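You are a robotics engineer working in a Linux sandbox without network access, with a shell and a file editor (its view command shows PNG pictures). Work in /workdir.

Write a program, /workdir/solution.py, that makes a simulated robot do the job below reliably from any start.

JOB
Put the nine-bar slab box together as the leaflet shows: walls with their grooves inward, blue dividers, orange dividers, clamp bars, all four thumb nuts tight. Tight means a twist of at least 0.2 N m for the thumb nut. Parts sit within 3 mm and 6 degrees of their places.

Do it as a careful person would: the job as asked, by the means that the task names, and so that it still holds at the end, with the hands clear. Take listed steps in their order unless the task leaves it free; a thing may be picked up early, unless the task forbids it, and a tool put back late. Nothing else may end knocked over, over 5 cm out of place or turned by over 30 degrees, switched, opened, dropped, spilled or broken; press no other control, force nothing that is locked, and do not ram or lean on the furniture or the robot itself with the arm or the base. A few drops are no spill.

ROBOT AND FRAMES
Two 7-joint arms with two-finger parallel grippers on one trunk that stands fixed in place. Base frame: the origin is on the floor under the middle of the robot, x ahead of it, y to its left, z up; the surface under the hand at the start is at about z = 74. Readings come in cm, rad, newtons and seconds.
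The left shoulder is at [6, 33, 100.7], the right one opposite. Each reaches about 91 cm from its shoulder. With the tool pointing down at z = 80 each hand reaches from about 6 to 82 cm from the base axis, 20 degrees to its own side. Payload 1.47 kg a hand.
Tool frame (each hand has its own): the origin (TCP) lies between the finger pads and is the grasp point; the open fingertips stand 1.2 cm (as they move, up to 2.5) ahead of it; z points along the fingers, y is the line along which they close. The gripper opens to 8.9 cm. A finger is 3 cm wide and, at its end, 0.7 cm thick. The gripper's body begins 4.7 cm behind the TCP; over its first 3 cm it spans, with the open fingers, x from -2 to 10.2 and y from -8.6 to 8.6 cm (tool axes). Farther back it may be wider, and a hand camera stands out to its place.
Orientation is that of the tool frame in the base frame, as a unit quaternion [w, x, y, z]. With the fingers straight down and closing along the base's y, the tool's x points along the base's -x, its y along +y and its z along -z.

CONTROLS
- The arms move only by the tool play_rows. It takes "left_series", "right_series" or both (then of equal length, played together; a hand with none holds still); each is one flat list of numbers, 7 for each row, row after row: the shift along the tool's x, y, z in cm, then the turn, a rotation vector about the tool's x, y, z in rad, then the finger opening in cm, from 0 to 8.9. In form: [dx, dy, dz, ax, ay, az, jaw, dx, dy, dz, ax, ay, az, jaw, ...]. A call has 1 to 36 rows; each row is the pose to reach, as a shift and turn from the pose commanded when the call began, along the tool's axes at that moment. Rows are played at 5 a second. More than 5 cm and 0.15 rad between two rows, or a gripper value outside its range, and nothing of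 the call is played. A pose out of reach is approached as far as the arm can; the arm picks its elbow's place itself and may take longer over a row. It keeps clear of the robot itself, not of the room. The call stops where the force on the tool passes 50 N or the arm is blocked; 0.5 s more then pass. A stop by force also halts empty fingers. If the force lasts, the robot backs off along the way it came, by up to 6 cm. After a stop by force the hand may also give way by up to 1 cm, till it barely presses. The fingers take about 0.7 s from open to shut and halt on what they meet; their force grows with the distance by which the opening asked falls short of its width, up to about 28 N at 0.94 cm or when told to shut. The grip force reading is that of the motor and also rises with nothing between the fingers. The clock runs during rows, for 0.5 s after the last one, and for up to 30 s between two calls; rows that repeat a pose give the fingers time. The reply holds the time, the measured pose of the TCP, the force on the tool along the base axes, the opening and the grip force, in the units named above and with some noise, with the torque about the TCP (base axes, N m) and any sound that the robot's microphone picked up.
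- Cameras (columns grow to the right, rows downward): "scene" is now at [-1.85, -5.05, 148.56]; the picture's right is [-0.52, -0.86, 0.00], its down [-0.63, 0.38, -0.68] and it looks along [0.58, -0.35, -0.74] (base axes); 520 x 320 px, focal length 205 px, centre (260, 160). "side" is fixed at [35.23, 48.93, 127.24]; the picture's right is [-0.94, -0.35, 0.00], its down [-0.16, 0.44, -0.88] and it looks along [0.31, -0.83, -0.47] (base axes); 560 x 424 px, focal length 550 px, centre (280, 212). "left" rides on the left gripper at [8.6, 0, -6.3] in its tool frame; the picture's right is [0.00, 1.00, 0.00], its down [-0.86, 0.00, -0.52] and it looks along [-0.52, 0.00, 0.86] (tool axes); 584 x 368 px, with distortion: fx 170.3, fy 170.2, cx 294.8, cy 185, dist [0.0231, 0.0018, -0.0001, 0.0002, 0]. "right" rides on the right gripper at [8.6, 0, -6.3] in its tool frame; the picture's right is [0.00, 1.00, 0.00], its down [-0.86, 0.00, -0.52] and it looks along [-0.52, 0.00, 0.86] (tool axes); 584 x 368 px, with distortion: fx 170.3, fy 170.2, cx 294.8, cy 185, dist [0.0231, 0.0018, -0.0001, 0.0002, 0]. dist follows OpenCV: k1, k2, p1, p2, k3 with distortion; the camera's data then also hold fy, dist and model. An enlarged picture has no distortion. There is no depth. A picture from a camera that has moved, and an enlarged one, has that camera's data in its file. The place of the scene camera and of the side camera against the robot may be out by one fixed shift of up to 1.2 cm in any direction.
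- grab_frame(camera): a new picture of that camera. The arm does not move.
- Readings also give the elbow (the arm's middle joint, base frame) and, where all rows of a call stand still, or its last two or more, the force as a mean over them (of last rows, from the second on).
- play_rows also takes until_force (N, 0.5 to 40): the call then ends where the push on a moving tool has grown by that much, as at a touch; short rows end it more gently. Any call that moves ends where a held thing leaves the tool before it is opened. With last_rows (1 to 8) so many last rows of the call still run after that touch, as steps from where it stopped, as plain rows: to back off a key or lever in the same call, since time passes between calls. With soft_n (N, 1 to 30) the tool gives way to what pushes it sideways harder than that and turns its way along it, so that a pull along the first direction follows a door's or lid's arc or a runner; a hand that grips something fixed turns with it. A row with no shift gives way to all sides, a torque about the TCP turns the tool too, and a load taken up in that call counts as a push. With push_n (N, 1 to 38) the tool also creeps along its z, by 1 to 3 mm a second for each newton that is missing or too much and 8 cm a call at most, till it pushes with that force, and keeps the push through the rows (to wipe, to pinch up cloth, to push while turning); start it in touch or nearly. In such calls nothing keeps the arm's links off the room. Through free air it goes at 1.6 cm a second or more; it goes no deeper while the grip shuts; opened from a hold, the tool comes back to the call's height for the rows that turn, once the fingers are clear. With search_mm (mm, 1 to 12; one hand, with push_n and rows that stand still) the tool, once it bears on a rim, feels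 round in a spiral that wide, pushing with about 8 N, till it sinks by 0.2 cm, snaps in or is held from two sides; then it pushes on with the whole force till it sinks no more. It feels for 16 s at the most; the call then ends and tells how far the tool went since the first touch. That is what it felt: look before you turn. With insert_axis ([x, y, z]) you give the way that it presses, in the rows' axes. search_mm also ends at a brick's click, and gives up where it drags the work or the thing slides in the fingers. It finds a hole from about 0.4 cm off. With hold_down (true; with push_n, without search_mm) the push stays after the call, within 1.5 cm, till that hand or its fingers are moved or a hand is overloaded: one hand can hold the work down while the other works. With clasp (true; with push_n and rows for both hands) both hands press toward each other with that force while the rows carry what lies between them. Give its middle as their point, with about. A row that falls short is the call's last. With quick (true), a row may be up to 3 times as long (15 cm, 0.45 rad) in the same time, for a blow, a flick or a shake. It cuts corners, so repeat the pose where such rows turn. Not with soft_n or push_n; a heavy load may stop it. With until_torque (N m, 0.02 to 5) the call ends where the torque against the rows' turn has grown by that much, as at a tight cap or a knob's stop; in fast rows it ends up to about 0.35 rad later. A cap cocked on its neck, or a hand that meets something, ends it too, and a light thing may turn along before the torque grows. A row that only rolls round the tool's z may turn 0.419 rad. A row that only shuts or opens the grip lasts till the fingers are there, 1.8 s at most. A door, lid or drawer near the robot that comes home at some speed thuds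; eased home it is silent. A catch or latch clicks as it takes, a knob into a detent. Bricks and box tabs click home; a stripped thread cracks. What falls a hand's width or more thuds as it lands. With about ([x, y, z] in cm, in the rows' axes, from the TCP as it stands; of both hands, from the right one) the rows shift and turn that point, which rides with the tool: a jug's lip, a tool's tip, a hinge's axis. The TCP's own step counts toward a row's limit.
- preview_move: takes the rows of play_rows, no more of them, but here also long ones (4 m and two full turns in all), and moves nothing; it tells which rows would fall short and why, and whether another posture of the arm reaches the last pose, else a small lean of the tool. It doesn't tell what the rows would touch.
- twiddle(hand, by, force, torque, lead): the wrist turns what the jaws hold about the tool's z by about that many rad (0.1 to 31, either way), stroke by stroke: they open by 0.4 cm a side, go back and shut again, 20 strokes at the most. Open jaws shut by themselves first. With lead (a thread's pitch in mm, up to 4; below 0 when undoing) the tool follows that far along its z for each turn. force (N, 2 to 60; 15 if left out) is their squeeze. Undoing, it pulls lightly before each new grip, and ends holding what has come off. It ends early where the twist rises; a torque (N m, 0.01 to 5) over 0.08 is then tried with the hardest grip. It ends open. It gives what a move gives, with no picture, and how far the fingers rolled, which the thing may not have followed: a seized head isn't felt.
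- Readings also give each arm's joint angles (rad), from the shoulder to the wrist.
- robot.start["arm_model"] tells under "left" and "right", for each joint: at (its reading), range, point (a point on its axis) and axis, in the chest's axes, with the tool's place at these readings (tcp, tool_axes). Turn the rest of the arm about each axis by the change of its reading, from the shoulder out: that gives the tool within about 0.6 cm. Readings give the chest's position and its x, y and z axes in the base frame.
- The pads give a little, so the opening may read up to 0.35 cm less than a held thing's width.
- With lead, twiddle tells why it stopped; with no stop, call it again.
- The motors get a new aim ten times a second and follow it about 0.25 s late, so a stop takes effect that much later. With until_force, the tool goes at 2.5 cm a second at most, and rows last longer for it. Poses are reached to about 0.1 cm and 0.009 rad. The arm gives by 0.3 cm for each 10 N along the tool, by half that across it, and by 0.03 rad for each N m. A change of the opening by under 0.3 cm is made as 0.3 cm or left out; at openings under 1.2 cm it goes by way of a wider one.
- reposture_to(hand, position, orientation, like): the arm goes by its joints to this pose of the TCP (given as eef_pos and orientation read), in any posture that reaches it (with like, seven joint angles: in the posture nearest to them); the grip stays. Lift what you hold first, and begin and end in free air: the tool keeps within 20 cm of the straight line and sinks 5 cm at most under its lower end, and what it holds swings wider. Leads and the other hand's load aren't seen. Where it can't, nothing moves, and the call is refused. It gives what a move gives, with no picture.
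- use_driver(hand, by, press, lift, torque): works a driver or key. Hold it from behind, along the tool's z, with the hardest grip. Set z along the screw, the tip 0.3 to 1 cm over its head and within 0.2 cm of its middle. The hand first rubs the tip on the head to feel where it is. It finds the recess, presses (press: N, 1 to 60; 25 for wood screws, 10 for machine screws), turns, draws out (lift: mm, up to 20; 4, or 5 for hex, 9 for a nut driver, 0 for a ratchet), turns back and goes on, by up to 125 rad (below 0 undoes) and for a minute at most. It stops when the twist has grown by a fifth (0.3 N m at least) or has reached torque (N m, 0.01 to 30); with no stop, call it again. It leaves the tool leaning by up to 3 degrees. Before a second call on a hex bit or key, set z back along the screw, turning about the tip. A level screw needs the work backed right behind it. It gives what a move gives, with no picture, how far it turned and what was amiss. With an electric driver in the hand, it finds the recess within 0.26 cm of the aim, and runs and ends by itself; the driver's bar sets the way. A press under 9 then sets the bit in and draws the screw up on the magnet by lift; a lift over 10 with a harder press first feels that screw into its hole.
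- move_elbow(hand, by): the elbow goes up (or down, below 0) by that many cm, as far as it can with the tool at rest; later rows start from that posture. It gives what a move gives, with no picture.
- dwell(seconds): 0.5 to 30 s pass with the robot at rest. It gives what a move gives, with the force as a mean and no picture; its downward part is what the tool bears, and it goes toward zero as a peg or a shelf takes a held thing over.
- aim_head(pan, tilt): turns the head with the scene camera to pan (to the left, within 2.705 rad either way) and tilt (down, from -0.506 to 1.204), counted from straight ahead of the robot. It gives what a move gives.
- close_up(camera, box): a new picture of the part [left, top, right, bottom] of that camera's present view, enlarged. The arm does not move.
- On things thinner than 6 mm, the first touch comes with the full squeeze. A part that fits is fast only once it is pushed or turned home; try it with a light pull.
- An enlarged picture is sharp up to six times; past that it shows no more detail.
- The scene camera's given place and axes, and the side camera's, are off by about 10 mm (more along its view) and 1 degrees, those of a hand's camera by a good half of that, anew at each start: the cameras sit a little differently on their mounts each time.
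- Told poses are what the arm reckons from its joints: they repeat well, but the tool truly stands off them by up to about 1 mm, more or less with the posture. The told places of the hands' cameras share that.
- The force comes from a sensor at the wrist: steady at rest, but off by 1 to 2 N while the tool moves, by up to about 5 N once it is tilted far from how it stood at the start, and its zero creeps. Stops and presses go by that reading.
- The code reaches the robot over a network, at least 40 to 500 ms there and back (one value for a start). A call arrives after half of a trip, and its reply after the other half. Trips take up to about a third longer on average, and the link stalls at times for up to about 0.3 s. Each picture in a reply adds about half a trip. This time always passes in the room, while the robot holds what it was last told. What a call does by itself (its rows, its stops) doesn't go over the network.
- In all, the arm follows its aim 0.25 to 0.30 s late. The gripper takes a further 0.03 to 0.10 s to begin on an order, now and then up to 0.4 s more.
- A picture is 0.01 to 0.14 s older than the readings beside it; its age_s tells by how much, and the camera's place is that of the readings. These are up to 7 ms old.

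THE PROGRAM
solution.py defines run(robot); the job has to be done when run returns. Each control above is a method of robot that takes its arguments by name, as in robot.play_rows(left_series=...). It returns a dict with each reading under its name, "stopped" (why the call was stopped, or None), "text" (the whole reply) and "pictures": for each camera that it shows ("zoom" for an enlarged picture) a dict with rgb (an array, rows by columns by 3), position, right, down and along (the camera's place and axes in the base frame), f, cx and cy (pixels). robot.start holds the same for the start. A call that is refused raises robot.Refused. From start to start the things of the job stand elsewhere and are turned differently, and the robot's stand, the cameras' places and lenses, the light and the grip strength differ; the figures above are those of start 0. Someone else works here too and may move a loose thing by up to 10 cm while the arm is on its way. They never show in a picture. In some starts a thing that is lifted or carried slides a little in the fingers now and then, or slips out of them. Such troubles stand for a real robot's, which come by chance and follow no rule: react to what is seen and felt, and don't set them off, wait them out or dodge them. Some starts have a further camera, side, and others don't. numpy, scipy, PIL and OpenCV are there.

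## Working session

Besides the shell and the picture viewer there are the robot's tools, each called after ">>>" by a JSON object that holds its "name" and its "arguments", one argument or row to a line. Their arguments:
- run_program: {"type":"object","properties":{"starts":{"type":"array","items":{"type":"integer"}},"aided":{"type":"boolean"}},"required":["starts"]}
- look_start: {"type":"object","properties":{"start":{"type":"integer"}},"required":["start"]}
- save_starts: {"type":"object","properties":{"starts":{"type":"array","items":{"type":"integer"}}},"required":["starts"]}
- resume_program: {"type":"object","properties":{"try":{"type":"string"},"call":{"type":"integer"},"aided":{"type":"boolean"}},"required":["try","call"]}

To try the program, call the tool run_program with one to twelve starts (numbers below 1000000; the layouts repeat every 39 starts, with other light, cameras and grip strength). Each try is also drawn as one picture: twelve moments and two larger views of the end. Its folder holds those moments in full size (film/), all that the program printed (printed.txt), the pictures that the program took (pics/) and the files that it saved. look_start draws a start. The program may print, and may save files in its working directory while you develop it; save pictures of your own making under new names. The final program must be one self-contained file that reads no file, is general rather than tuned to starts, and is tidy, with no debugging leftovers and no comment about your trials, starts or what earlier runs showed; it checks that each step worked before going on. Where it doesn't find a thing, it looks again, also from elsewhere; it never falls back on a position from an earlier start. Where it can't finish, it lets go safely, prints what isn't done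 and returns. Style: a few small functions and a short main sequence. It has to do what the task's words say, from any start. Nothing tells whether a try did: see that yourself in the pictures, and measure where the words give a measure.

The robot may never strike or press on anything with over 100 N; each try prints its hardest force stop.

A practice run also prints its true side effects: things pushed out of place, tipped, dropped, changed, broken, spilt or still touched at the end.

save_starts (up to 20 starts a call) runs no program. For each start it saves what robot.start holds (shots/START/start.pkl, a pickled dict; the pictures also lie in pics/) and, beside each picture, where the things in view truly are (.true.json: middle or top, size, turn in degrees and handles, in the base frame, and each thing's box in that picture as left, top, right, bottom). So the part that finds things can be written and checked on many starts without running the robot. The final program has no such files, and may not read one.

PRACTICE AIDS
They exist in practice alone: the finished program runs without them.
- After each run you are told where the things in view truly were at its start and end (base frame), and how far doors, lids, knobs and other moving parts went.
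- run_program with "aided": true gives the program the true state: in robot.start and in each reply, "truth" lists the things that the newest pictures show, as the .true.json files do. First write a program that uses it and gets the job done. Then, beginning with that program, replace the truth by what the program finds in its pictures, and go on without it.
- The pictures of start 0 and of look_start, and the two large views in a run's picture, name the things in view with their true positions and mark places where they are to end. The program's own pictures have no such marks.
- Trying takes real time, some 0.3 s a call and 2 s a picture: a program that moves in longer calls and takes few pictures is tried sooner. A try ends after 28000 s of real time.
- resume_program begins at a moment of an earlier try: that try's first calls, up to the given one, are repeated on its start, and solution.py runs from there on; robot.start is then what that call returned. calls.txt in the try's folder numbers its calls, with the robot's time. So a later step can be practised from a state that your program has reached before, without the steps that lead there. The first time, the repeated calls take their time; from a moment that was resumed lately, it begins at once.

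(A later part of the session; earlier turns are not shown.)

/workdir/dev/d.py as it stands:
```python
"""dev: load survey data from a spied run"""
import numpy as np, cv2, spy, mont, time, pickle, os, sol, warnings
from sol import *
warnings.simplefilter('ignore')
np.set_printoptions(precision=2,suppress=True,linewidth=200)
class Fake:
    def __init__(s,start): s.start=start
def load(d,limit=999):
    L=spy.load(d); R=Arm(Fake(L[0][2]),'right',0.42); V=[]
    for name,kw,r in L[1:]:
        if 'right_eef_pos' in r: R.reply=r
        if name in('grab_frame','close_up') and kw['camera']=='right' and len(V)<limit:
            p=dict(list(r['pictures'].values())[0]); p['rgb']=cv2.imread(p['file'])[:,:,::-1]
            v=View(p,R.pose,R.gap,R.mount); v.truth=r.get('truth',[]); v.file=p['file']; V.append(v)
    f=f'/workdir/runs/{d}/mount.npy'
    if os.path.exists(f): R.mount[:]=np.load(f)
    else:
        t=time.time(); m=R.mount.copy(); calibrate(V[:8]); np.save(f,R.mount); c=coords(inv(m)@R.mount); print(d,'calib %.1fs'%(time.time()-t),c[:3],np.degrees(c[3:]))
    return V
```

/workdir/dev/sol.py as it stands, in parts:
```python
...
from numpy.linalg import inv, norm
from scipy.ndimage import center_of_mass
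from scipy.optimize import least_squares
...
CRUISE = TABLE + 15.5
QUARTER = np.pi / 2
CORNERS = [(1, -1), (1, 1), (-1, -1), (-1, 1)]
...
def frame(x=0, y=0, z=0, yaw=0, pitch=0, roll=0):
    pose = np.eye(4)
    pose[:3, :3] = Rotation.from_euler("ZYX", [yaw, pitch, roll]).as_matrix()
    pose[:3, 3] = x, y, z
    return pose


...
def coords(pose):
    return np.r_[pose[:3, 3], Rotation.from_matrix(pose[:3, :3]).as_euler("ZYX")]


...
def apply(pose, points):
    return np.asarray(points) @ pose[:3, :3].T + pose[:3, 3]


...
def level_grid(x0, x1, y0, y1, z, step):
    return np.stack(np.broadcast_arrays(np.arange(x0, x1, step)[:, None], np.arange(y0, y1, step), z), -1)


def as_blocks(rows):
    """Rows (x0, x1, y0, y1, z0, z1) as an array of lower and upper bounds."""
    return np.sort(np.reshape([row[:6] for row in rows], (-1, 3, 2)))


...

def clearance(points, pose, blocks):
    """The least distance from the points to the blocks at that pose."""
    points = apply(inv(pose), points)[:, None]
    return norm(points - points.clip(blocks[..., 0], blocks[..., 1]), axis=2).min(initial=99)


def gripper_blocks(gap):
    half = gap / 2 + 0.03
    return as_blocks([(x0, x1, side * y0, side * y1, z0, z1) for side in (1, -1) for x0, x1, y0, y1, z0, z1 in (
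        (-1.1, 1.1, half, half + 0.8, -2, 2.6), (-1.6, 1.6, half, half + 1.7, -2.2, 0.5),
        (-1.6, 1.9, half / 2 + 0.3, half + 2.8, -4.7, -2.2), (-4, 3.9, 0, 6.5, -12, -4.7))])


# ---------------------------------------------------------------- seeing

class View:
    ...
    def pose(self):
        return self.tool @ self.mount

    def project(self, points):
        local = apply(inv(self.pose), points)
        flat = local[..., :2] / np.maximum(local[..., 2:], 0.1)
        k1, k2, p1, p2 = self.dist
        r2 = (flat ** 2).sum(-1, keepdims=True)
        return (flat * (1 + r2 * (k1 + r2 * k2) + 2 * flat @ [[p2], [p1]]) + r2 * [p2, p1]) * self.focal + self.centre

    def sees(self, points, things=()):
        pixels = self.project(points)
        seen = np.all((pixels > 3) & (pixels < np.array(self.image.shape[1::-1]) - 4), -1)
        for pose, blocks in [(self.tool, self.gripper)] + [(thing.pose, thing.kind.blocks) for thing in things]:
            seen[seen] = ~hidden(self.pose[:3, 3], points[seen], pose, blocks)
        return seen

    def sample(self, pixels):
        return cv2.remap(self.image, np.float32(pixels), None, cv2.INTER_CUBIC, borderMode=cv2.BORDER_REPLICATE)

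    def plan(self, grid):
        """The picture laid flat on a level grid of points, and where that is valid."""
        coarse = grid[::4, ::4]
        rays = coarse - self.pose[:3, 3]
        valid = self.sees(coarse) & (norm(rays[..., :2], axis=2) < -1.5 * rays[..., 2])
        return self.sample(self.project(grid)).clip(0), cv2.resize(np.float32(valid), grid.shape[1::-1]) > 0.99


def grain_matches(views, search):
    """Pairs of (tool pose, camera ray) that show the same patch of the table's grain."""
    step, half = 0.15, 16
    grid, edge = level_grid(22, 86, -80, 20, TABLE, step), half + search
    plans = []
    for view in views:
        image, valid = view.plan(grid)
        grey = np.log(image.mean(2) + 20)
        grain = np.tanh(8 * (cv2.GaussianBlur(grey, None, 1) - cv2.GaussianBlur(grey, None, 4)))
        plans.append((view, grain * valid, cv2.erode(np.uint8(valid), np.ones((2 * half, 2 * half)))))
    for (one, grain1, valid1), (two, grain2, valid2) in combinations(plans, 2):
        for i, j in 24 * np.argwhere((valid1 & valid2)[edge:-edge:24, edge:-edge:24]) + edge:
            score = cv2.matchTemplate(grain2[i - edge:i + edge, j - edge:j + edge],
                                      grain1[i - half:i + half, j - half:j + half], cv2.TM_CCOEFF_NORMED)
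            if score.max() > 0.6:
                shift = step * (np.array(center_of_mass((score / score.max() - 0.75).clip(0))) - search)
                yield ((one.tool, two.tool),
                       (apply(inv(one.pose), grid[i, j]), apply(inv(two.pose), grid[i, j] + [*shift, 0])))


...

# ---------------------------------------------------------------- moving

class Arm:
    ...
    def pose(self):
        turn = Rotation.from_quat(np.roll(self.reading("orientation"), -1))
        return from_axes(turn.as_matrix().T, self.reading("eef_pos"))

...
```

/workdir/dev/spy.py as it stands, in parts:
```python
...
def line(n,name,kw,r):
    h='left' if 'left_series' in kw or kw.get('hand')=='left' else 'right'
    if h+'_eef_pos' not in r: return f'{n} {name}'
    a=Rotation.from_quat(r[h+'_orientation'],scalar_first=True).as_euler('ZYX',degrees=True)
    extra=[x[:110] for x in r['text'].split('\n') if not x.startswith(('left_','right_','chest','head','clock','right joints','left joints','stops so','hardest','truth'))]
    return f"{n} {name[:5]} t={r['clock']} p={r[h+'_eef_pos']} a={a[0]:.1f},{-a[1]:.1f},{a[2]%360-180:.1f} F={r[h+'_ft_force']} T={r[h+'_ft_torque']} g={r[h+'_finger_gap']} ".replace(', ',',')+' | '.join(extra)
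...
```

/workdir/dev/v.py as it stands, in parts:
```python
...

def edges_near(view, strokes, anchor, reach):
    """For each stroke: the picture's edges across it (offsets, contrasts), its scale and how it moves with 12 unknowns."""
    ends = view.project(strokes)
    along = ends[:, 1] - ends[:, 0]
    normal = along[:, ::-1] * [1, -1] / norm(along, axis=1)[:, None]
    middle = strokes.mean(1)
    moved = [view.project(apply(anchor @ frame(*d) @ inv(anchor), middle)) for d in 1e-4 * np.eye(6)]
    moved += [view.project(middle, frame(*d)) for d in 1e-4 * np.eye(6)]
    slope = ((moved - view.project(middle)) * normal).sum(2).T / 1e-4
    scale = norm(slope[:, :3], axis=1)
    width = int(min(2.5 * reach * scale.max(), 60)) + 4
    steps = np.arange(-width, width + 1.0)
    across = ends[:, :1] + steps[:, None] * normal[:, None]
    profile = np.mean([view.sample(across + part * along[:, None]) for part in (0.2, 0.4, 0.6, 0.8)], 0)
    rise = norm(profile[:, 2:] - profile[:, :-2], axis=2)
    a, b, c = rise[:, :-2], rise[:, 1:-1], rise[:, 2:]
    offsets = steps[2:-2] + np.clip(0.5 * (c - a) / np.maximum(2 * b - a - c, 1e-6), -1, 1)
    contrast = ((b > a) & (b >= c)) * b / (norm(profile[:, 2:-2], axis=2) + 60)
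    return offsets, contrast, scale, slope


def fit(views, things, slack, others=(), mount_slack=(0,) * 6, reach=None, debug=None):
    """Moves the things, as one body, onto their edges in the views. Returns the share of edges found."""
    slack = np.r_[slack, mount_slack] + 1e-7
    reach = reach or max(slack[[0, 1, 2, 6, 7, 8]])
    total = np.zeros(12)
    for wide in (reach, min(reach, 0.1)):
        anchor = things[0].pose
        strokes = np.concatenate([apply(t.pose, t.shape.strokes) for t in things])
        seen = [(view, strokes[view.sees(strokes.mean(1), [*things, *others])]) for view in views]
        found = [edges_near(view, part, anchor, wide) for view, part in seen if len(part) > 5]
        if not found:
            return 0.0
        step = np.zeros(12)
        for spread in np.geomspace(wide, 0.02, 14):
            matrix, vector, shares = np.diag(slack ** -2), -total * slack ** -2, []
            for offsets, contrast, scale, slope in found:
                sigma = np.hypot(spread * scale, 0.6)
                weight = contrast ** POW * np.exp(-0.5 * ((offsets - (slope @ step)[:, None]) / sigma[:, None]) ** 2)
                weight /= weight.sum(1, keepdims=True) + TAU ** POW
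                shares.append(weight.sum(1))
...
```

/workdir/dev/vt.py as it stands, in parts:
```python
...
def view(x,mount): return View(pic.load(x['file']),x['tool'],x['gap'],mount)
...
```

View /tmp/m2.png

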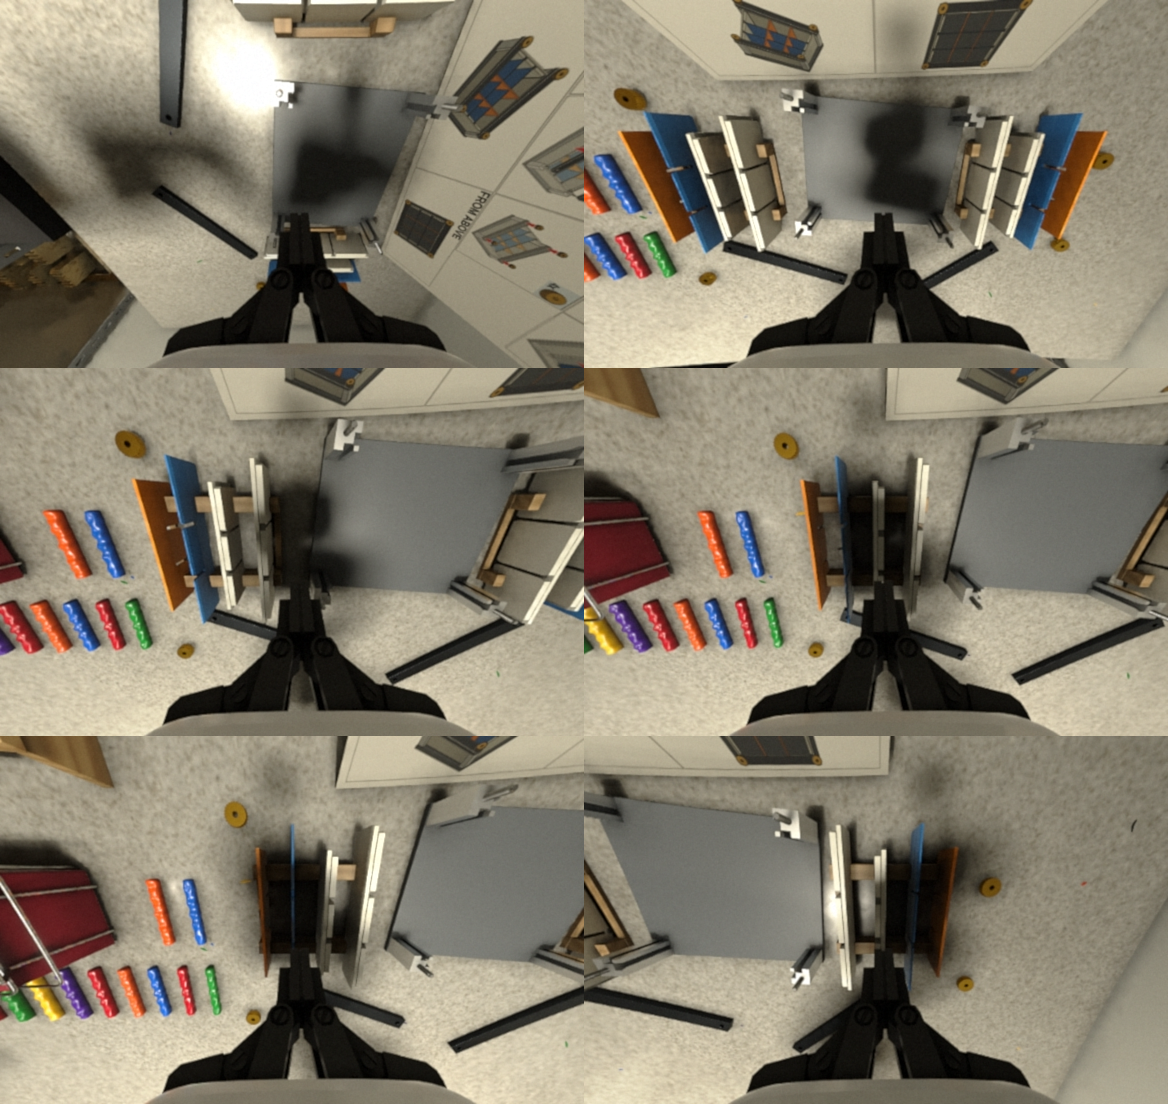

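View /tmp/m.png

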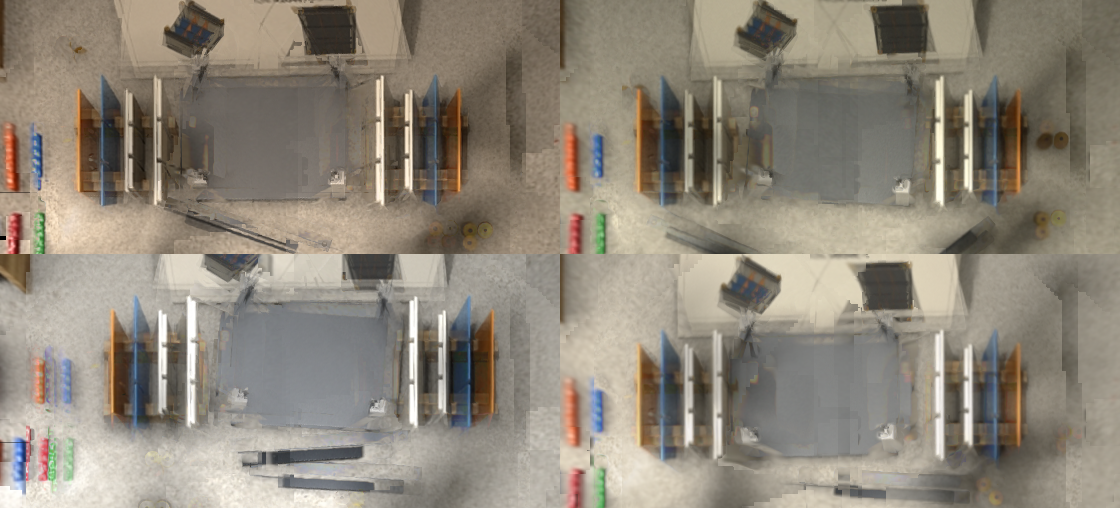

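```bash
cd /workdir/dev && python - <<'EOF'
s=open('sol.py').read()
parts='''# ---------------------------------------------------------------- the parts

class Kind:
    """A part's shape about its middle, its tint against the table, and how far the fingertips go down its sides.

    A block is (x0, x1, y0, y1, z0, z1, chamfer in x, chamfer in y); a circle on the top is (x, radius)."""

    def __init__(self, name, blocks, tint, bite=0.0, circles=()):
        self.name, self.blocks, self.tint, self.bite = name, as_blocks(blocks), tint, bite
        self.half = self.blocks[..., 1].max(0)
        self.round = self.half[0] == self.half[1]
        lines = []
        for (xs, ys, (bottom, top)), (*_, dx, dy) in zip([] if self.round else self.blocks, blocks):
            ring = [(xs[i] + (dx, -dx)[i], ys[j] + (dy, -dy)[j], top) for i, j in ((0, 0), (1, 0), (1, 1), (0, 1), (0, 0))]
            sides = [((x, y, bottom), (x, y, top - 0.4)) for x, y in product(xs, ys)]
            lines += [np.linspace(a, b, int(2 * norm(np.subtract(a, b))) + 3) for a, b in [*zip(ring, ring[1:]), *sides]]
        for x, radius in circles:
            turn = np.linspace(0, 2 * np.pi, int(9 + 20 * radius))
            lines.append(radius * np.c_[np.cos(turn), np.sin(turn), 0 * turn] + [x, 0, self.half[2]])
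        self.strokes = np.concatenate([np.stack([line[:-1], line[1:]], 1) for line in lines])


class Thing:
    def __init__(self, kind, pose):
        self.kind, self.pose = kind, pose

    @property
    def points(self):
        return apply(self.pose, self.kind.strokes.mean(1))


def wall(name, half, groove):
    panels = ((0.48 - half, -groove - 0.2), (0.2 - groove, groove - 0.2), (groove + 0.2, half - 0.48))
    blocks = [(-half, half, 0, 0.6, -2.5, 2.5, 0, 0.1)] + [(*span, -0.6, 0, -2.5, 2.5, 0.19, 0) for span in panels]
    return Kind(name, blocks, (0, 0.5, 0.5), 3.2)


def divider(name, spans, tint):
    return Kind(name, [(*span, -0.15, 0.15, -2.45, 2.45, 0, 0.06) for span in spans], tint, 3.15)


BASE = Kind("base", [(-11.7, 11.7, -9.6, 9.6, -0.6, 0.6, 0, 0)]
            + [(9.3 * i, 11.5 * i, 7.2 * j, 9.4 * j, 0.6, 5.6, 0, 0) for i, j in CORNERS], (-2, 0, 1.5))
LONG, SHORT = wall("long wall", 9.75, 3.15), wall("short wall", 7.65, 2.45)
BLUE = divider("blue divider", [(-9.8, -3.5), (-2.8, 2.8), (3.5, 9.8)], (-0.5, 0, 0.5))
ORANGE = divider("orange divider", [(-7.7, 7.7)], (0.6, 0, -0.4))
BAR = Kind("clamp bar", [(-11.7, 11.7, -1.1, 1.1, -0.5, 0.5, 0, 0)], (-0.5, -0.5, 0), 0.75, [(10.6, 0.4), (-10.6, 0.4)])
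NUT = Kind("thumb nut", [(-1.3, 1.3, -1.3, 1.3, -0.6, 0.6, 0, 0)], (0, 1, -1), 0.95, [(0, 1.25), (0, 0.33)])


'''
s=s.replace('# ---------------------------------------------------------------- seeing',parts+'# ---------------------------------------------------------------- seeing')
see='''def edges_near(view, strokes, anchor, reach):
    """For each stroke: the picture's edges across it (offsets, contrasts), and how it moves with the anchor."""
    ends = view.project(strokes)
    along = ends[:, 1] - ends[:, 0]
    normal = along[:, ::-1] * [1, -1] / norm(along, axis=1)[:, None]
    middle = strokes.mean(1)
    moved = [view.project(apply(anchor @ frame(*nudge) @ inv(anchor), middle)) for nudge in 1e-4 * np.eye(6)]
    slope = ((moved - view.project(middle)) * normal).sum(2).T / 1e-4
    width = int(min(2.5 * reach * norm(slope[:, :3], axis=1).max(), 60)) + 4
    steps = np.arange(-width, width + 1.0)
    across = ends[:, :1] + steps[:, None] * normal[:, None]
    profile = np.mean([view.sample(across + part * along[:, None]) for part in (0.2, 0.4, 0.6, 0.8)], 0)
    rise = norm(profile[:, 2:] - profile[:, :-2], axis=2)
    before, at, after = rise[:, :-2], rise[:, 1:-1], rise[:, 2:]
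    offsets = steps[2:-2] + np.clip(0.5 * (after - before) / np.maximum(2 * at - before - after, 1e-6), -1, 1)
    return offsets, ((at > before) & (at >= after)) * at / (norm(profile[:, 2:-2], axis=2) + 60), slope


def fit(views, things, slack, others=()):
    """Moves the things, as one body, onto their edges in the views; tells what share of the edges was found.

    The slack is how far each coordinate of the first thing may be off."""
    stiffness, reach, total = (np.array(slack) + 1e-7) ** -2, max(slack), np.zeros(6)
    for wide in (reach, min(reach, 0.1)):
        anchor = things[0].pose
        strokes = np.concatenate([apply(thing.pose, thing.kind.strokes) for thing in things])
        seen = [(view, strokes[view.sees(strokes.mean(1), {*things, *others})]) for view in views]
        found = [edges_near(view, part, anchor, wide) for view, part in seen if len(part) > 5]
        if not found:
            return 0.0
        step = np.zeros(6)
        for spread in np.geomspace(wide, 0.02, 14):
            matrix, vector, shares = np.diag(stiffness), -total * stiffness, []
            for offsets, contrast, slope in found:
                sigma = np.hypot(spread * norm(slope[:, :3], axis=1), 0.6)
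                weight = contrast ** 2 * np.exp(-0.5 * ((offsets - (slope @ step)[:, None]) / sigma[:, None]) ** 2)
                weight /= weight.sum(1, keepdims=True) + 0.12 ** 2
                shares.append(weight.sum(1))
                matrix += slope.T @ (slope * (shares[-1] / sigma ** 2)[:, None])
                vector += slope.T @ ((weight * offsets).sum(1) / sigma ** 2)
            step = np.linalg.solve(matrix, vector)
        total += step
        shift(things, anchor @ frame(*step))
    return np.concatenate(shares).mean()


def shift(things, pose):
    """Gives the first thing this pose, and takes the others along."""
    change = pose @ inv(things[0].pose)
    for thing in things:
        thing.pose = change @ thing.pose


def mosaic(views, z):
    """A level grid of points, and the views' median colour there as a log ratio to the table's."""
    grid = level_grid(22, 98, -86, 22, z, CELL)
    plans = [np.ma.array(np.log(image + 15), mask=np.dstack([~valid] * 3)) for image, valid in (view.plan(grid) for view in views)]
    image = np.ma.median(np.ma.stack(plans), 0)
    return grid, np.float32((image - np.ma.median(image, (0, 1))).filled(0))


def candidates(views, kind, z, count):
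    """The poses at that height where the mosaic looks most like the kind's top, each with its score."""
    top = kind.blocks[0, 2, 1]
    grid, image = mosaic(views, z + top)
    feature = image @ np.float32(kind.tint)
    size = CELL * int((norm(kind.half[:2]) + 2) / CELL)
    around, yaws = level_grid(-size, size + 0.01, -size, size + 0.01, 0, CELL), np.arange(1 if kind.round else 60) * np.pi / 60
    scores = []
    for yaw in yaws:
        local = abs(apply(frame(yaw=-yaw), around))
        outside = norm(local, axis=2) - kind.half[0] if kind.round else (local - kind.half)[..., :2].max(2)
        inner, mean, square = (cv2.filter2D(feature ** power, -1, mask / mask.sum())
                               for power, mask in ((1, outside < 0.1), (1, outside < 1.3), (2, outside < 1.3)))
        share = (outside < 0.1).sum() / (outside < 1.3).sum()
        scores.append((inner - mean) * np.sqrt(share / (1 - share) / (square - mean ** 2 + 0.01)))
    best = np.max(scores, 0)
    peaks = sorted(map(tuple, np.argwhere(best == maximum_filter(best, 13))), key=lambda cell: -best[cell])
    return [(best[cell], frame(*grid[cell][:2], z, yaws[np.argmax([score[cell] for score in scores])])) for cell in peaks[:count]]


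'''
s=s.replace('# ---------------------------------------------------------------- moving',see+'# ---------------------------------------------------------------- moving')
s=s.replace('import center_of_mass','import center_of_mass, maximum_filter').replace('QUARTER = np','CELL = 0.2\nQUARTER = np')
s=s.replace("shift = step * (np","offset = step * (np").replace("[*shift, 0]","[*offset, 0]")
open('sol.py','w').write(s)
EOF
cat >> d.py <<'EOF'
KINDS={k.name:k for k in (BASE,LONG,SHORT,BLUE,ORANGE,BAR,NUT)}
def tthing(t):
    n=t['name'].replace('slab box ','')
    if n not in KINDS: return None
    c=list(t['centre'])
    if n=='base': c[2]=74.6
    if 'divider' in n and abs(c[2]-77.05)<.06: c[2]=77.05
    if 'divider' in n and abs(c[2]-77.65)<.06: c[2]=77.65
    return Thing(KINDS[n],frame(*c,np.radians(t['yaw'])))
def tthings(V):
    out=[]
    for v in V:
        for t in filter(None,map(tthing,v.truth)):
            if not any(o.kind is t.kind and norm(o.pose[:3,3]-t.pose[:3,3])<.5 for o in out): out.append(t)
    return out
def err(a,b):
    e=coords(inv(b)@a); e[3:]=np.degrees(e[3:]); return e
def overlay(vw,things,others=(),k=2):
    im=cv2.resize(np.clip(vw.image,0,255).astype(np.uint8)[:,:,::-1],None,fx=k,fy=k,interpolation=cv2.INTER_CUBIC)
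    m=np.concatenate([t.points for t in things]); m=m[vw.sees(m,[*things,*others])]
    for p in (vw.project(m)+.5)*k-.5: cv2.circle(im,tuple(np.round(p*16).astype(int)),12,(0,255,0),-1,cv2.LINE_AA,4)
    return im
EOF
cat > t7.py <<'EOF'
from d import *
import sys
for d in sys.argv[1:]:
    V=load(d,8); T=tthings(V); t0=time.time(); print(d)
    for k,z,n in ((BASE,74.6,3),(LONG,77.1,5),(SHORT,77.1,5),(BLUE,77.05,4),(ORANGE,77.05,4),(BAR,74.5,4),(NUT,74.6,8)):
        out=[]
        for s,p in candidates(V,k,z,n):
            r=[]
            for f in (0,np.pi)[:1+('wall' in k.name)]:
                t=Thing(k,p@frame(yaw=f)); r.append((fit(V,[t],(.5,.5,0,.03,0,0)),t))
            q,t=max(r,key=lambda x:x[0])
            e=min([err(t.pose,o.pose) for o in T if o.kind is k],key=lambda e:norm(e[:2]))
            out.append('%.2f/%.2f'%(s,q)+(('[%.2f %.2f %.0f%s]'%(e[0],e[1],e[3]*(not k.round),' %.2f'%min(x[0] for x in r) if len(r)>1 else '')) if norm(e[:2])<2 else ''))
        print('  %-8s'%k.name[:6],' '.join(out))
    print(time.time()-t0)
EOF
python t7.py 012_start{0,1,25,27}
```

```text
012_start0
  base     0.54/0.65[-0.01 0.10 -180] 0.44/0.28 0.43/0.20
  long w   0.73/0.66[-0.17 0.46 0 0.62] 0.71/0.25 0.67/0.56 0.60/0.73[0.08 0.01 -0 0.65] 0.59/0.25
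  short    0.76/0.68[-0.11 0.31 2 0.62] 0.73/0.56 0.72/0.55 0.70/0.26 0.69/0.67[0.06 0.01 0 0.64]
  blue d   0.48/0.73[0.04 -0.03 -0] 0.46/0.70[-0.09 0.10 -180] 0.33/0.34 0.30/0.24
  orange   0.58/0.81[-0.10 0.08 -179] 0.53/0.84[0.01 -0.12 0] 0.49/0.46 0.40/0.63
  clamp    0.84/0.88[0.00 -0.09 -0] 0.80/0.91[-0.03 -0.24 0] 0.60/0.47 0.60/0.39
  thumb    0.87/0.78[0.09 -0.05 0] 0.87/0.89[-0.12 -0.00 -0] 0.87/0.87[0.01 0.05 0] 0.68/0.73[-0.13 0.02 -0] 0.53/0.78 0.52/0.38 0.51/0.74 0.50/0.82
13.631446838378906
012_start1
  base     0.55/0.53[0.05 -0.05 -180] 0.48/0.21 0.46/0.24
  long w   0.79/0.59[-0.04 0.30 2 0.50] 0.69/0.46 0.68/0.45 0.60/0.28 0.58/0.26
  short    0.79/0.46 0.79/0.45 0.77/0.53[-0.03 0.48 0 0.52] 0.68/0.28 0.66/0.42
  blue d   0.46/0.61[0.02 0.04 -0] 0.43/0.61[-0.05 0.08 -179] 0.28/0.25 0.24/0.16
  orange   0.53/0.67[-0.05 0.04 -179] 0.52/0.73[-0.02 -0.15 0] 0.47/0.35 0.32/0.48
  clamp    0.76/0.75[-0.07 0.03 -180] 0.73/0.78[0.00 -0.05 180] 0.62/0.17 0.58/0.35
  thumb    0.87/0.69[-0.00 -0.01 0] 0.84/0.79[-0.00 -0.04 -0] 0.84/0.64[-0.02 -0.04 0] 0.84/0.80[0.09 -0.02 -0] 0.57/0.63 0.53/0.65 0.53/0.29 0.51/0.28
14.138035535812378
012_start25
  base     0.54/0.59[0.04 0.00 -180] 0.48/0.24 0.46/0.30
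  long w   0.76/0.21 0.75/0.61[0.04 0.28 -2 0.54] 0.74/0.62[-0.06 0.35 2 0.57] 0.61/0.50 0.55/0.49
  short    0.77/0.52 0.76/0.21 0.75/0.51 0.74/0.54 0.72/0.61[0.00 0.27 2 0.55]
  blue d   0.48/0.65[0.04 -0.07 0] 0.46/0.68[-0.06 0.15 -179] 0.25/0.33 0.25/0.33
  orange   0.57/0.81[-0.01 -0.13 0] 0.54/0.81[-0.06 0.04 -180] 0.30/0.52 0.28/0.55
  clamp    0.91/0.82[0.07 -0.09 179] 0.84/0.84[0.07 -0.04 -180] 0.60/0.40 0.60/0.27
  thumb    0.79/0.85[0.09 0.08 0] 0.78/0.76[-0.05 -0.07 -0] 0.75/0.85[-0.03 -0.02 -0] 0.71/0.81[-0.06 -0.02 -0] 0.62/0.22 0.57/0.33 0.55/0.20 0.50/0.39
14.40240216255188
012_start27
  base     0.53/0.50[0.02 0.04 -180] 0.50/0.20 0.45/0.22
  long w   0.71/0.51[0.00 0.32 -2 0.48] 0.71/0.48[-0.18 0.48 0 0.45] 0.68/0.36 0.68/0.39 0.63/0.15
  short    0.78/0.46[-0.02 0.50 0 0.41] 0.74/0.49[-0.07 0.05 0 0.45] 0.73/0.44 0.70/0.19 0.70/0.42
  blue d   0.44/0.50[-0.08 -0.13 0] 0.41/0.53[-0.04 0.10 -179] 0.23/0.23 0.23/0.18
  orange   0.52/0.27 0.46/0.65[0.04 -0.23 180] 0.29/0.72[-0.08 -0.17 0] 0.28/0.49
  clamp    0.82/0.73[-0.05 -0.01 0] 0.77/0.73[0.06 -0.06 -180] 0.59/0.34 0.57/0.33
  thumb    0.83/0.76[0.02 -0.03 -0] 0.83/0.63[-0.05 -0.01 -0] 0.81/0.66[-0.02 0.05 0] 0.71/0.66[0.01 -0.10 0] 0.58/0.63 0.53/0.26 0.52/0.69 0.51/0.27
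13.513381958007812
```

```bash
cd /workdir/dev && cat > ed.py <<'EOF'
"""dev: replace top-level defs / methods in sol.py"""
import re
def between(s,a,b,new):
    i=s.index(a); j=s.index(b,i+1); return s[:i]+new+s[j:]
def rep(s,a,b):
    assert s.count(a)==1,(s.count(a),a); return s.replace(a,b)
EOF
python - <<'EOF'
from ed import *
s=open('sol.py').read()
s=between(s,'def edges_near','def shift','''def edge_support(view, strokes, anchor, slack):
    """A function that tells, for small steps of the anchor, how well each stroke lies on an edge of the picture."""
    ends, middle = view.project(strokes), strokes.mean(1)
    along = ends[:, 1] - ends[:, 0]
    normal = along[:, ::-1] * [1, -1] / norm(along, axis=1)[:, None]
    moved = [view.project(apply(anchor @ frame(*nudge) @ inv(anchor), middle)) for nudge in 1e-4 * np.eye(6)]
    slope = 3e4 * ((moved - view.project(middle)) * normal).sum(2).T  # in thirds of a pixel
    width = int(min(2.5 * norm(slope * slack, axis=1).max(), 200)) + 12
    across = ends[:, :1] + np.arange(-width - 3, width + 4)[:, None] / 3 * normal[:, None]
    profile = np.mean([view.sample(across + part * along[:, None]) for part in (0.2, 0.4, 0.6, 0.8)], 0)
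    rise = norm(profile[:, 6:] - profile[:, :-6], axis=2)
    contrast = (rise == maximum_filter(rise, (1, 7))) * rise / (0.12 * norm(profile[:, 3:-3], axis=2) + 7)
    support = np.log1p(5 * cv2.GaussianBlur(contrast ** 2, (19, 1), 2))
    return lambda steps: np.take_along_axis(support, np.int32(slope @ steps.T + width + 0.5).clip(0, 2 * width), 1)


def fit(views, things, slack, others=()):
    """Moves the things, as one body, onto their edges in the views; tells what share of the edges was found.

    The slack is how far each coordinate of the first thing may be off."""
    slack, total, dice = np.add(slack, 1e-9), np.zeros(6), np.random.default_rng(0)
    for spreads in ((1, 1, 0.7, 0.5, 0.3, 0.2), (0.2, 0.1, 0.05, 0.02)):
        anchor, step = things[0].pose, np.zeros(6)
        strokes = np.concatenate([apply(thing.pose, thing.kind.strokes) for thing in things])
        seen = [(view, strokes[view.sees(strokes.mean(1), {*things, *others})]) for view in views]
        supports = [edge_support(view, part, anchor, slack * spreads[0]) for view, part in seen if len(part) > 5]
        if not supports:
            return 0.0
        for spread in spreads:
            steps = np.vstack([step, step + spread * slack * dice.normal(size=(400, 6))])
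            support = np.concatenate([each(steps) for each in supports])
            best = np.argmax(support.sum(0) - norm((total + steps) / slack, axis=1) ** 2)
            step = steps[best]
        total += step
        shift(things, anchor @ frame(*step))
    return 1 - np.exp(-support[:, best]).mean()


''')
open('sol.py','w').write(s)
EOF
python t7.py 012_start{0,1,25,27}
```

```text
012_start0
  base     0.54/0.70[0.00 0.10 180] 0.44/0.29 0.43/0.24
  long w   0.73/0.73[-0.23 0.45 0 0.67] 0.71/0.34 0.67/0.59 0.60/0.77[0.06 0.04 0 0.70] 0.59/0.36
  short    0.76/0.72[-0.10 0.05 -0 0.66] 0.73/0.59 0.72/0.62 0.70/0.30 0.69/0.72[0.06 0.02 -0 0.69]
  blue d   0.48/0.78[-0.01 -0.03 -0] 0.46/0.74[-0.07 0.09 -180] 0.33/0.35 0.30/0.31
  orange   0.58/0.86[-0.10 0.04 -180] 0.53/0.86[0.03 -0.05 0] 0.49/0.51 0.40/0.67
  clamp    0.84/0.93[0.03 -0.08 -0] 0.80/0.95[-0.04 -0.21 0] 0.60/0.51 0.60/0.41
  thumb    0.87/0.83[0.10 -0.05 0] 0.87/0.90[-0.13 -0.02 -0] 0.87/0.89[0.02 0.06 0] 0.68/0.74[-0.13 0.03 -0] 0.53/0.85 0.52/0.41 0.51/0.79 0.50/0.82
14.125629425048828
012_start1
  base     0.55/0.58[0.03 -0.04 -180] 0.48/0.31 0.46/0.28
  long w   0.79/0.60[-0.12 0.41 0 0.55] 0.69/0.48 0.68/0.49 0.60/0.30 0.58/0.29
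  short    0.79/0.51 0.79/0.51 0.77/0.57[0.07 0.55 180 0.57] 0.68/0.31 0.66/0.47
  blue d   0.46/0.66[0.04 0.08 0] 0.43/0.65[-0.03 0.09 -180] 0.28/0.28 0.24/0.17
  orange   0.53/0.72[-0.09 0.17 -180] 0.52/0.76[-0.03 -0.13 0] 0.47/0.37 0.32/0.51
  clamp    0.76/0.79[-0.08 0.00 -180] 0.73/0.82[0.03 -0.03 180] 0.62/0.20 0.58/0.40
  thumb    0.87/0.72[-0.02 -0.02 0] 0.84/0.81[-0.02 -0.03 -0] 0.84/0.69[-0.03 -0.05 0] 0.84/0.83[0.09 -0.05 -0] 0.57/0.66 0.53/0.72 0.53/0.32 0.51/0.37
13.983175992965698
012_start25
  base     0.54/0.64[0.04 0.03 180] 0.48/0.32 0.46/0.34
  long w   0.76/0.29 0.75/0.66[0.07 0.27 -2 0.58] 0.74/0.64[-0.13 0.51 0 0.62] 0.61/0.55 0.55/0.56
  short    0.77/0.55 0.76/0.29 0.75/0.59 0.74/0.60 0.72/0.66[-0.03 0.02 0 0.61]
  blue d   0.48/0.70[0.06 -0.07 0] 0.46/0.71[-0.09 0.15 -180] 0.25/0.35 0.25/0.40
  orange   0.57/0.84[0.03 -0.10 0] 0.54/0.83[-0.07 0.07 -180] 0.30/0.55 0.28/0.58
  clamp    0.91/0.86[0.07 -0.09 179] 0.84/0.88[0.07 -0.06 -180] 0.60/0.42 0.60/0.29
  thumb    0.79/0.88[0.05 0.10 0] 0.78/0.79[-0.09 -0.06 -0] 0.75/0.87[-0.00 -0.00 -0] 0.71/0.84[-0.05 -0.02 -0] 0.62/0.26 0.57/0.34 0.55/0.20 0.50/0.46
14.157669067382812
012_start27
  base     0.53/0.54[0.04 0.02 -180] 0.50/0.23 0.45/0.27
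  long w   0.71/0.59[-0.09 0.06 -0 0.53] 0.71/0.54[-0.17 0.43 0 0.49] 0.68/0.42 0.68/0.42 0.63/0.23
  short    0.78/0.51[0.04 0.56 -180 0.50] 0.74/0.53[-0.07 0.06 -0 0.49] 0.73/0.45 0.70/0.22 0.70/0.46
  blue d   0.44/0.55[-0.11 -0.07 0] 0.41/0.56[-0.01 0.10 -180] 0.23/0.25 0.23/0.21
  orange   0.52/0.31 0.46/0.69[0.09 -0.20 180] 0.29/0.74[-0.09 -0.13 0] 0.28/0.52
  clamp    0.82/0.77[-0.06 0.01 0] 0.77/0.77[0.02 -0.08 -179] 0.59/0.36 0.57/0.35
  thumb    0.83/0.79[0.04 -0.01 -0] 0.83/0.64[-0.06 -0.03 -0] 0.81/0.72[-0.03 0.08 0] 0.71/0.69[-0.03 -0.08 0] 0.58/0.67 0.53/0.30 0.52/0.74 0.51/0.29
14.027073860168457
```

```bash
cd /workdir/dev && python - <<'EOF'
from ed import *
s=open('sol.py').read()
s=between(s,'        lines = []\n','class Thing','''        lines = [line for block in blocks for line in block_edges(block) if not self.round]
        for x, radius in circles:
            turn = np.linspace(0, 2 * np.pi, int(9 + 20 * radius))
            lines.append(radius * np.c_[np.cos(turn), np.sin(turn), 0 * turn] + [x, 0, self.half[2]])
        strokes = np.concatenate([np.stack([line[:-1], line[1:]], 1) for line in lines])
        self.strokes = strokes[(distances(strokes.mean(1), self.blocks) < 0.12).sum(1) == 1]


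''')
s=rep(s,'class Kind:','''def block_edges(block):
    """The twelve edges of a block, each as a row of points."""
    (x0, x1), (y0, y1), (z0, z1) = as_blocks([block])[0]
    bottom, top = ([(x0 + dx, y0 + dy, z), (x1 - dx, y0 + dy, z), (x1 - dx, y1 - dy, z), (x0 + dx, y1 - dy, z)]
                   for dx, dy, z in ((0, 0, z0), (*block[6:], z1)))
    ends = [(ring[k - 1], ring[k]) for ring in (bottom, top) for k in range(4)] + [(p, (*p[:2], z1 - 0.4)) for p in bottom]
    return [np.linspace(a, b, int(2 * norm(np.subtract(a, b))) + 3) for a, b in ends]


class Kind:''')
s=between(s,'def clearance','def gripper_blocks','''def distances(points, blocks):
    return norm(points[:, None] - points[:, None].clip(blocks[..., 0], blocks[..., 1]), axis=2)


def clearance(points, pose, blocks):
    """The least distance from the points to the blocks at that pose."""
    return distances(apply(inv(pose), points), blocks).min(initial=99)


''')
open('sol.py','w').write(s)
EOF
python t7.py 012_start{0,1,25,27}
cat > t8.py <<'EOF'
from d import *
rng=np.random.default_rng(0)
for s in (0,1,25,27):
    V=load(f'012_start{s}'); T=tthings(V); print(s)
    b=[t for t in T if t.kind is BASE][0]
    for W in ([V[8]],[V[9]],V[8:10]):
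        t=Thing(BASE,b.pose@frame(*(rng.normal(size=4)*[.3,.3,0,.02]))); q=fit(W,[t],(.4,.4,0,.03,0,0),[o for o in T if o is not b]); print('  base %.2f'%q,err(t.pose,b.pose)[[0,1,3]],end='')
    print()
    for i,(k,f) in enumerate(((LONG,max),(ORANGE,max),(BLUE,min),(SHORT,min))):
        b=f([t for t in T if t.kind is k],key=lambda t:t.pose[1,3]); P=V[10+2*i:12+2*i]; print('  %-6s'%k.name[:6],end='')
        for W in (P[:1],P[1:],P):
            t0=time.time(); t=Thing(k,b.pose@frame(*(rng.normal(size=4)*[.6,.2,0,.01]))); q=fit(W,[t],(.8,.3,0,.02,0,0),[o for o in T if o is not b]); print(' %.2f'%q,err(t.pose,b.pose)[[0,1,3]],end='')
        t=Thing(k,b.pose@frame(yaw=np.pi)); print(' flipped %.2f'%fit(W,[t],(.8,.3,0,.02,0,0),[o for o in T if o is not b]),'%.2fs'%(time.time()-t0))
EOF
python t8.py
```

```text
012_start0
  base     0.54/0.73[0.01 0.15 180] 0.44/0.28 0.43/0.23
  long w   0.73/0.78[-0.04 0.09 -0 0.64] 0.71/0.40 0.67/0.56 0.60/0.79[0.09 0.04 0 0.69] 0.59/0.38
  short    0.76/0.71[0.00 0.04 -0 0.64] 0.73/0.64 0.72/0.63 0.70/0.39 0.69/0.71[0.07 -0.03 -0 0.66]
  blue d   0.48/0.75[0.04 -0.02 -0] 0.46/0.72[-0.12 0.08 -180] 0.33/0.29 0.30/0.26
  orange   0.58/0.83[-0.12 0.04 -180] 0.53/0.84[0.07 0.02 0] 0.49/0.57 0.40/0.75
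  clamp    0.84/0.94[0.02 -0.10 -0] 0.80/0.95[-0.04 -0.22 0] 0.60/0.51 0.60/0.41
  thumb    0.87/0.83[0.10 -0.05 0] 0.87/0.90[-0.13 -0.02 -0] 0.87/0.89[0.02 0.06 0] 0.68/0.74[-0.13 0.03 -0] 0.53/0.85 0.52/0.41 0.51/0.79 0.50/0.82
13.893014907836914
012_start1
  base     0.55/0.60[0.06 -0.02 -180] 0.48/0.34 0.46/0.27
  long w   0.79/0.71[-0.02 0.01 0 0.60] 0.69/0.50 0.68/0.50 0.60/0.40 0.58/0.34
  short    0.79/0.58 0.79/0.56 0.77/0.63[-0.00 -0.01 -0 0.57] 0.68/0.33 0.66/0.46
  blue d   0.46/0.64[0.04 0.06 -0] 0.43/0.63[-0.05 0.06 -180] 0.28/0.22 0.24/0.18
  orange   0.53/0.71[-0.05 -0.03 -180] 0.52/0.74[0.00 -0.03 -0] 0.47/0.43 0.32/0.59
  clamp    0.76/0.82[-0.08 0.02 -180] 0.73/0.84[-0.01 -0.07 180] 0.62/0.22 0.58/0.39
  thumb    0.87/0.72[-0.02 -0.02 0] 0.84/0.81[-0.02 -0.03 -0] 0.84/0.69[-0.03 -0.05 0] 0.84/0.83[0.09 -0.05 -0] 0.57/0.66 0.53/0.72 0.53/0.32 0.51/0.37
14.305443525314331
012_start25
  base     0.54/0.66[0.02 0.01 -180] 0.48/0.34 0.46/0.35
  long w   0.76/0.29 0.75/0.72[0.04 0.05 0 0.61] 0.74/0.73[-0.00 0.06 0 0.66] 0.61/0.53 0.55/0.55
  short    0.77/0.60 0.76/0.31 0.75/0.61 0.74/0.59 0.72/0.65[-0.00 0.02 0 0.60]
  blue d   0.48/0.66[0.05 -0.07 0] 0.46/0.71[-0.02 0.10 -180] 0.25/0.37 0.25/0.42
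  orange   0.57/0.80[0.05 -0.05 -0] 0.54/0.77[-0.04 0.07 180] 0.30/0.60 0.28/0.61
  clamp    0.91/0.88[0.07 0.00 179] 0.84/0.90[0.08 -0.01 180] 0.60/0.46 0.60/0.26
  thumb    0.79/0.88[0.05 0.10 0] 0.78/0.79[-0.09 -0.06 -0] 0.75/0.87[-0.00 -0.00 -0] 0.71/0.84[-0.05 -0.02 -0] 0.62/0.26 0.57/0.34 0.55/0.20 0.50/0.46
14.398346185684204
012_start27
  base     0.53/0.56[0.04 0.02 -180] 0.50/0.21 0.45/0.27
  long w   0.71/0.65[-0.04 0.05 0 0.56] 0.71/0.63[-0.02 0.01 0 0.52] 0.68/0.42 0.68/0.45 0.63/0.35
  short    0.78/0.56[0.01 -0.03 0 0.52] 0.74/0.57[-0.01 0.03 0 0.57] 0.73/0.53 0.70/0.28 0.70/0.51
  blue d   0.44/0.57[-0.08 -0.01 -0] 0.41/0.54[-0.05 0.05 -180] 0.23/0.19 0.23/0.16
  orange   0.52/0.40 0.46/0.66[-0.11 -0.03 -180] 0.29/0.68[-0.00 -0.10 1] 0.28/0.57
  clamp    0.82/0.80[-0.05 -0.00 0] 0.77/0.81[0.02 -0.05 -179] 0.59/0.33 0.57/0.39
  thumb    0.83/0.79[0.04 -0.01 -0] 0.83/0.64[-0.06 -0.03 -0] 0.81/0.72[-0.03 0.08 0] 0.71/0.69[-0.03 -0.08 0] 0.58/0.67 0.53/0.30 0.52/0.74 0.51/0.29
14.070440292358398
0
  base 0.68 [-0.05  0.   -0.05]  base 0.71 [-0.02  0.06 -0.01]  base 0.69 [-0.04  0.05 -0.  ]
  long w 0.75 [ 0.09  0.06 -0.23] 0.78 [0.01 0.05 0.17] 0.78 [ 0.01  0.06 -0.2 ] flipped 0.65 0.07s
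  orange 0.77 [ 0.03 -0.06 -0.37] 0.85 [ 0.04 -0.02  0.58] 0.81 [ 0.07 -0.05  0.43] flipped 0.81 0.05s
  blue d 0.84 [-0.1   0.04  0.2 ] 0.72 [-0.09  0.02 -0.6 ] 0.79 [-0.08  0.01 -0.01] flipped 0.79 0.08s
  short  0.60 [ 1.48 -0.01 -0.35] 0.75 [-0.09  0.02  0.03] 0.79 [-0.04  0.    0.01] flipped 0.63 0.06s
1
  base 0.57 [ 0.01 -0.11  0.41]  base 0.63 [ 0.05 -0.03  0.42]  base 0.60 [ 0.03 -0.05  0.46]
  long w 0.68 [ 0.01  0.05 -0.19] 0.67 [-0.05  0.06  0.15] 0.68 [-0.01  0.05 -0.01] flipped 0.55 0.07s
  orange 0.68 [-0.06 -0.03 -1.15] 0.71 [-0.09  0.12  1.36] 0.68 [-0.02  0.04 -0.25] flipped 0.69 0.05s
  blue d 0.75 [ 0.04  0.06 -0.1 ] 0.58 [-0.13  0.01 -0.42] 0.67 [-0.02  0.05  0.05] flipped 0.66 0.08s
  short  0.78 [-0.02 -0.03 -0.14] 0.63 [-0.07 -0.06  0.08] 0.69 [-0.04 -0.05  0.07] flipped 0.58 0.07s
25
  base 0.41 [ 0.97 -0.13 -0.15]  base 0.68 [ 0.03 -0.04  0.05]  base 0.64 [ 0.   -0.06 -0.06]
  long w 0.79 [-0.    0.02 -0.01] 0.79 [-0.01  0.06  0.1 ] 0.78 [-0.01  0.04 -0.08] flipped 0.66 0.07s
  orange 0.71 [-0.   -0.12 -0.58] 0.73 [ 0.03 -0.    0.27] 0.71 [ 0.02 -0.04 -0.68] flipped 0.72 0.05s
  blue d 0.81 [-0.02  0.07  0.26] 0.68 [-0.15  0.07 -0.32] 0.74 [-0.    0.07  0.05] flipped 0.74 0.07s
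  short  0.78 [-0.03  0.01 -0.09] 0.72 [-0.05 -0.01  0.16] 0.75 [-0.05  0.01 -0.05] flipped 0.60 0.07s
27
  base 0.45 [-0.06  0.02  0.31]  base 0.48 [0.04 0.06 0.41]  base 0.45 [0.02 0.05 0.47]
  long w 0.75 [-0.    0.   -0.02] 0.66 [ 0.   -0.03  0.15] 0.71 [ 0.03 -0.    0.07] flipped 0.57 0.07s
  orange 0.61 [-0.04 -0.1  -0.89] 0.65 [ 0.08 -0.07  0.29] 0.61 [ 0.04 -0.08 -0.55] flipped 0.64 0.05s
  blue d 0.70 [0.01 0.1  0.38] 0.55 [-0.07  0.09  0.45] 0.61 [-0.04  0.09  0.62] flipped 0.62 0.08s
  short  0.73 [-0.04  0.    0.03] 0.71 [-0.03 -0.    0.24] 0.71 [-0.02  0.01  0.15] flipped 0.53 0.06s
```

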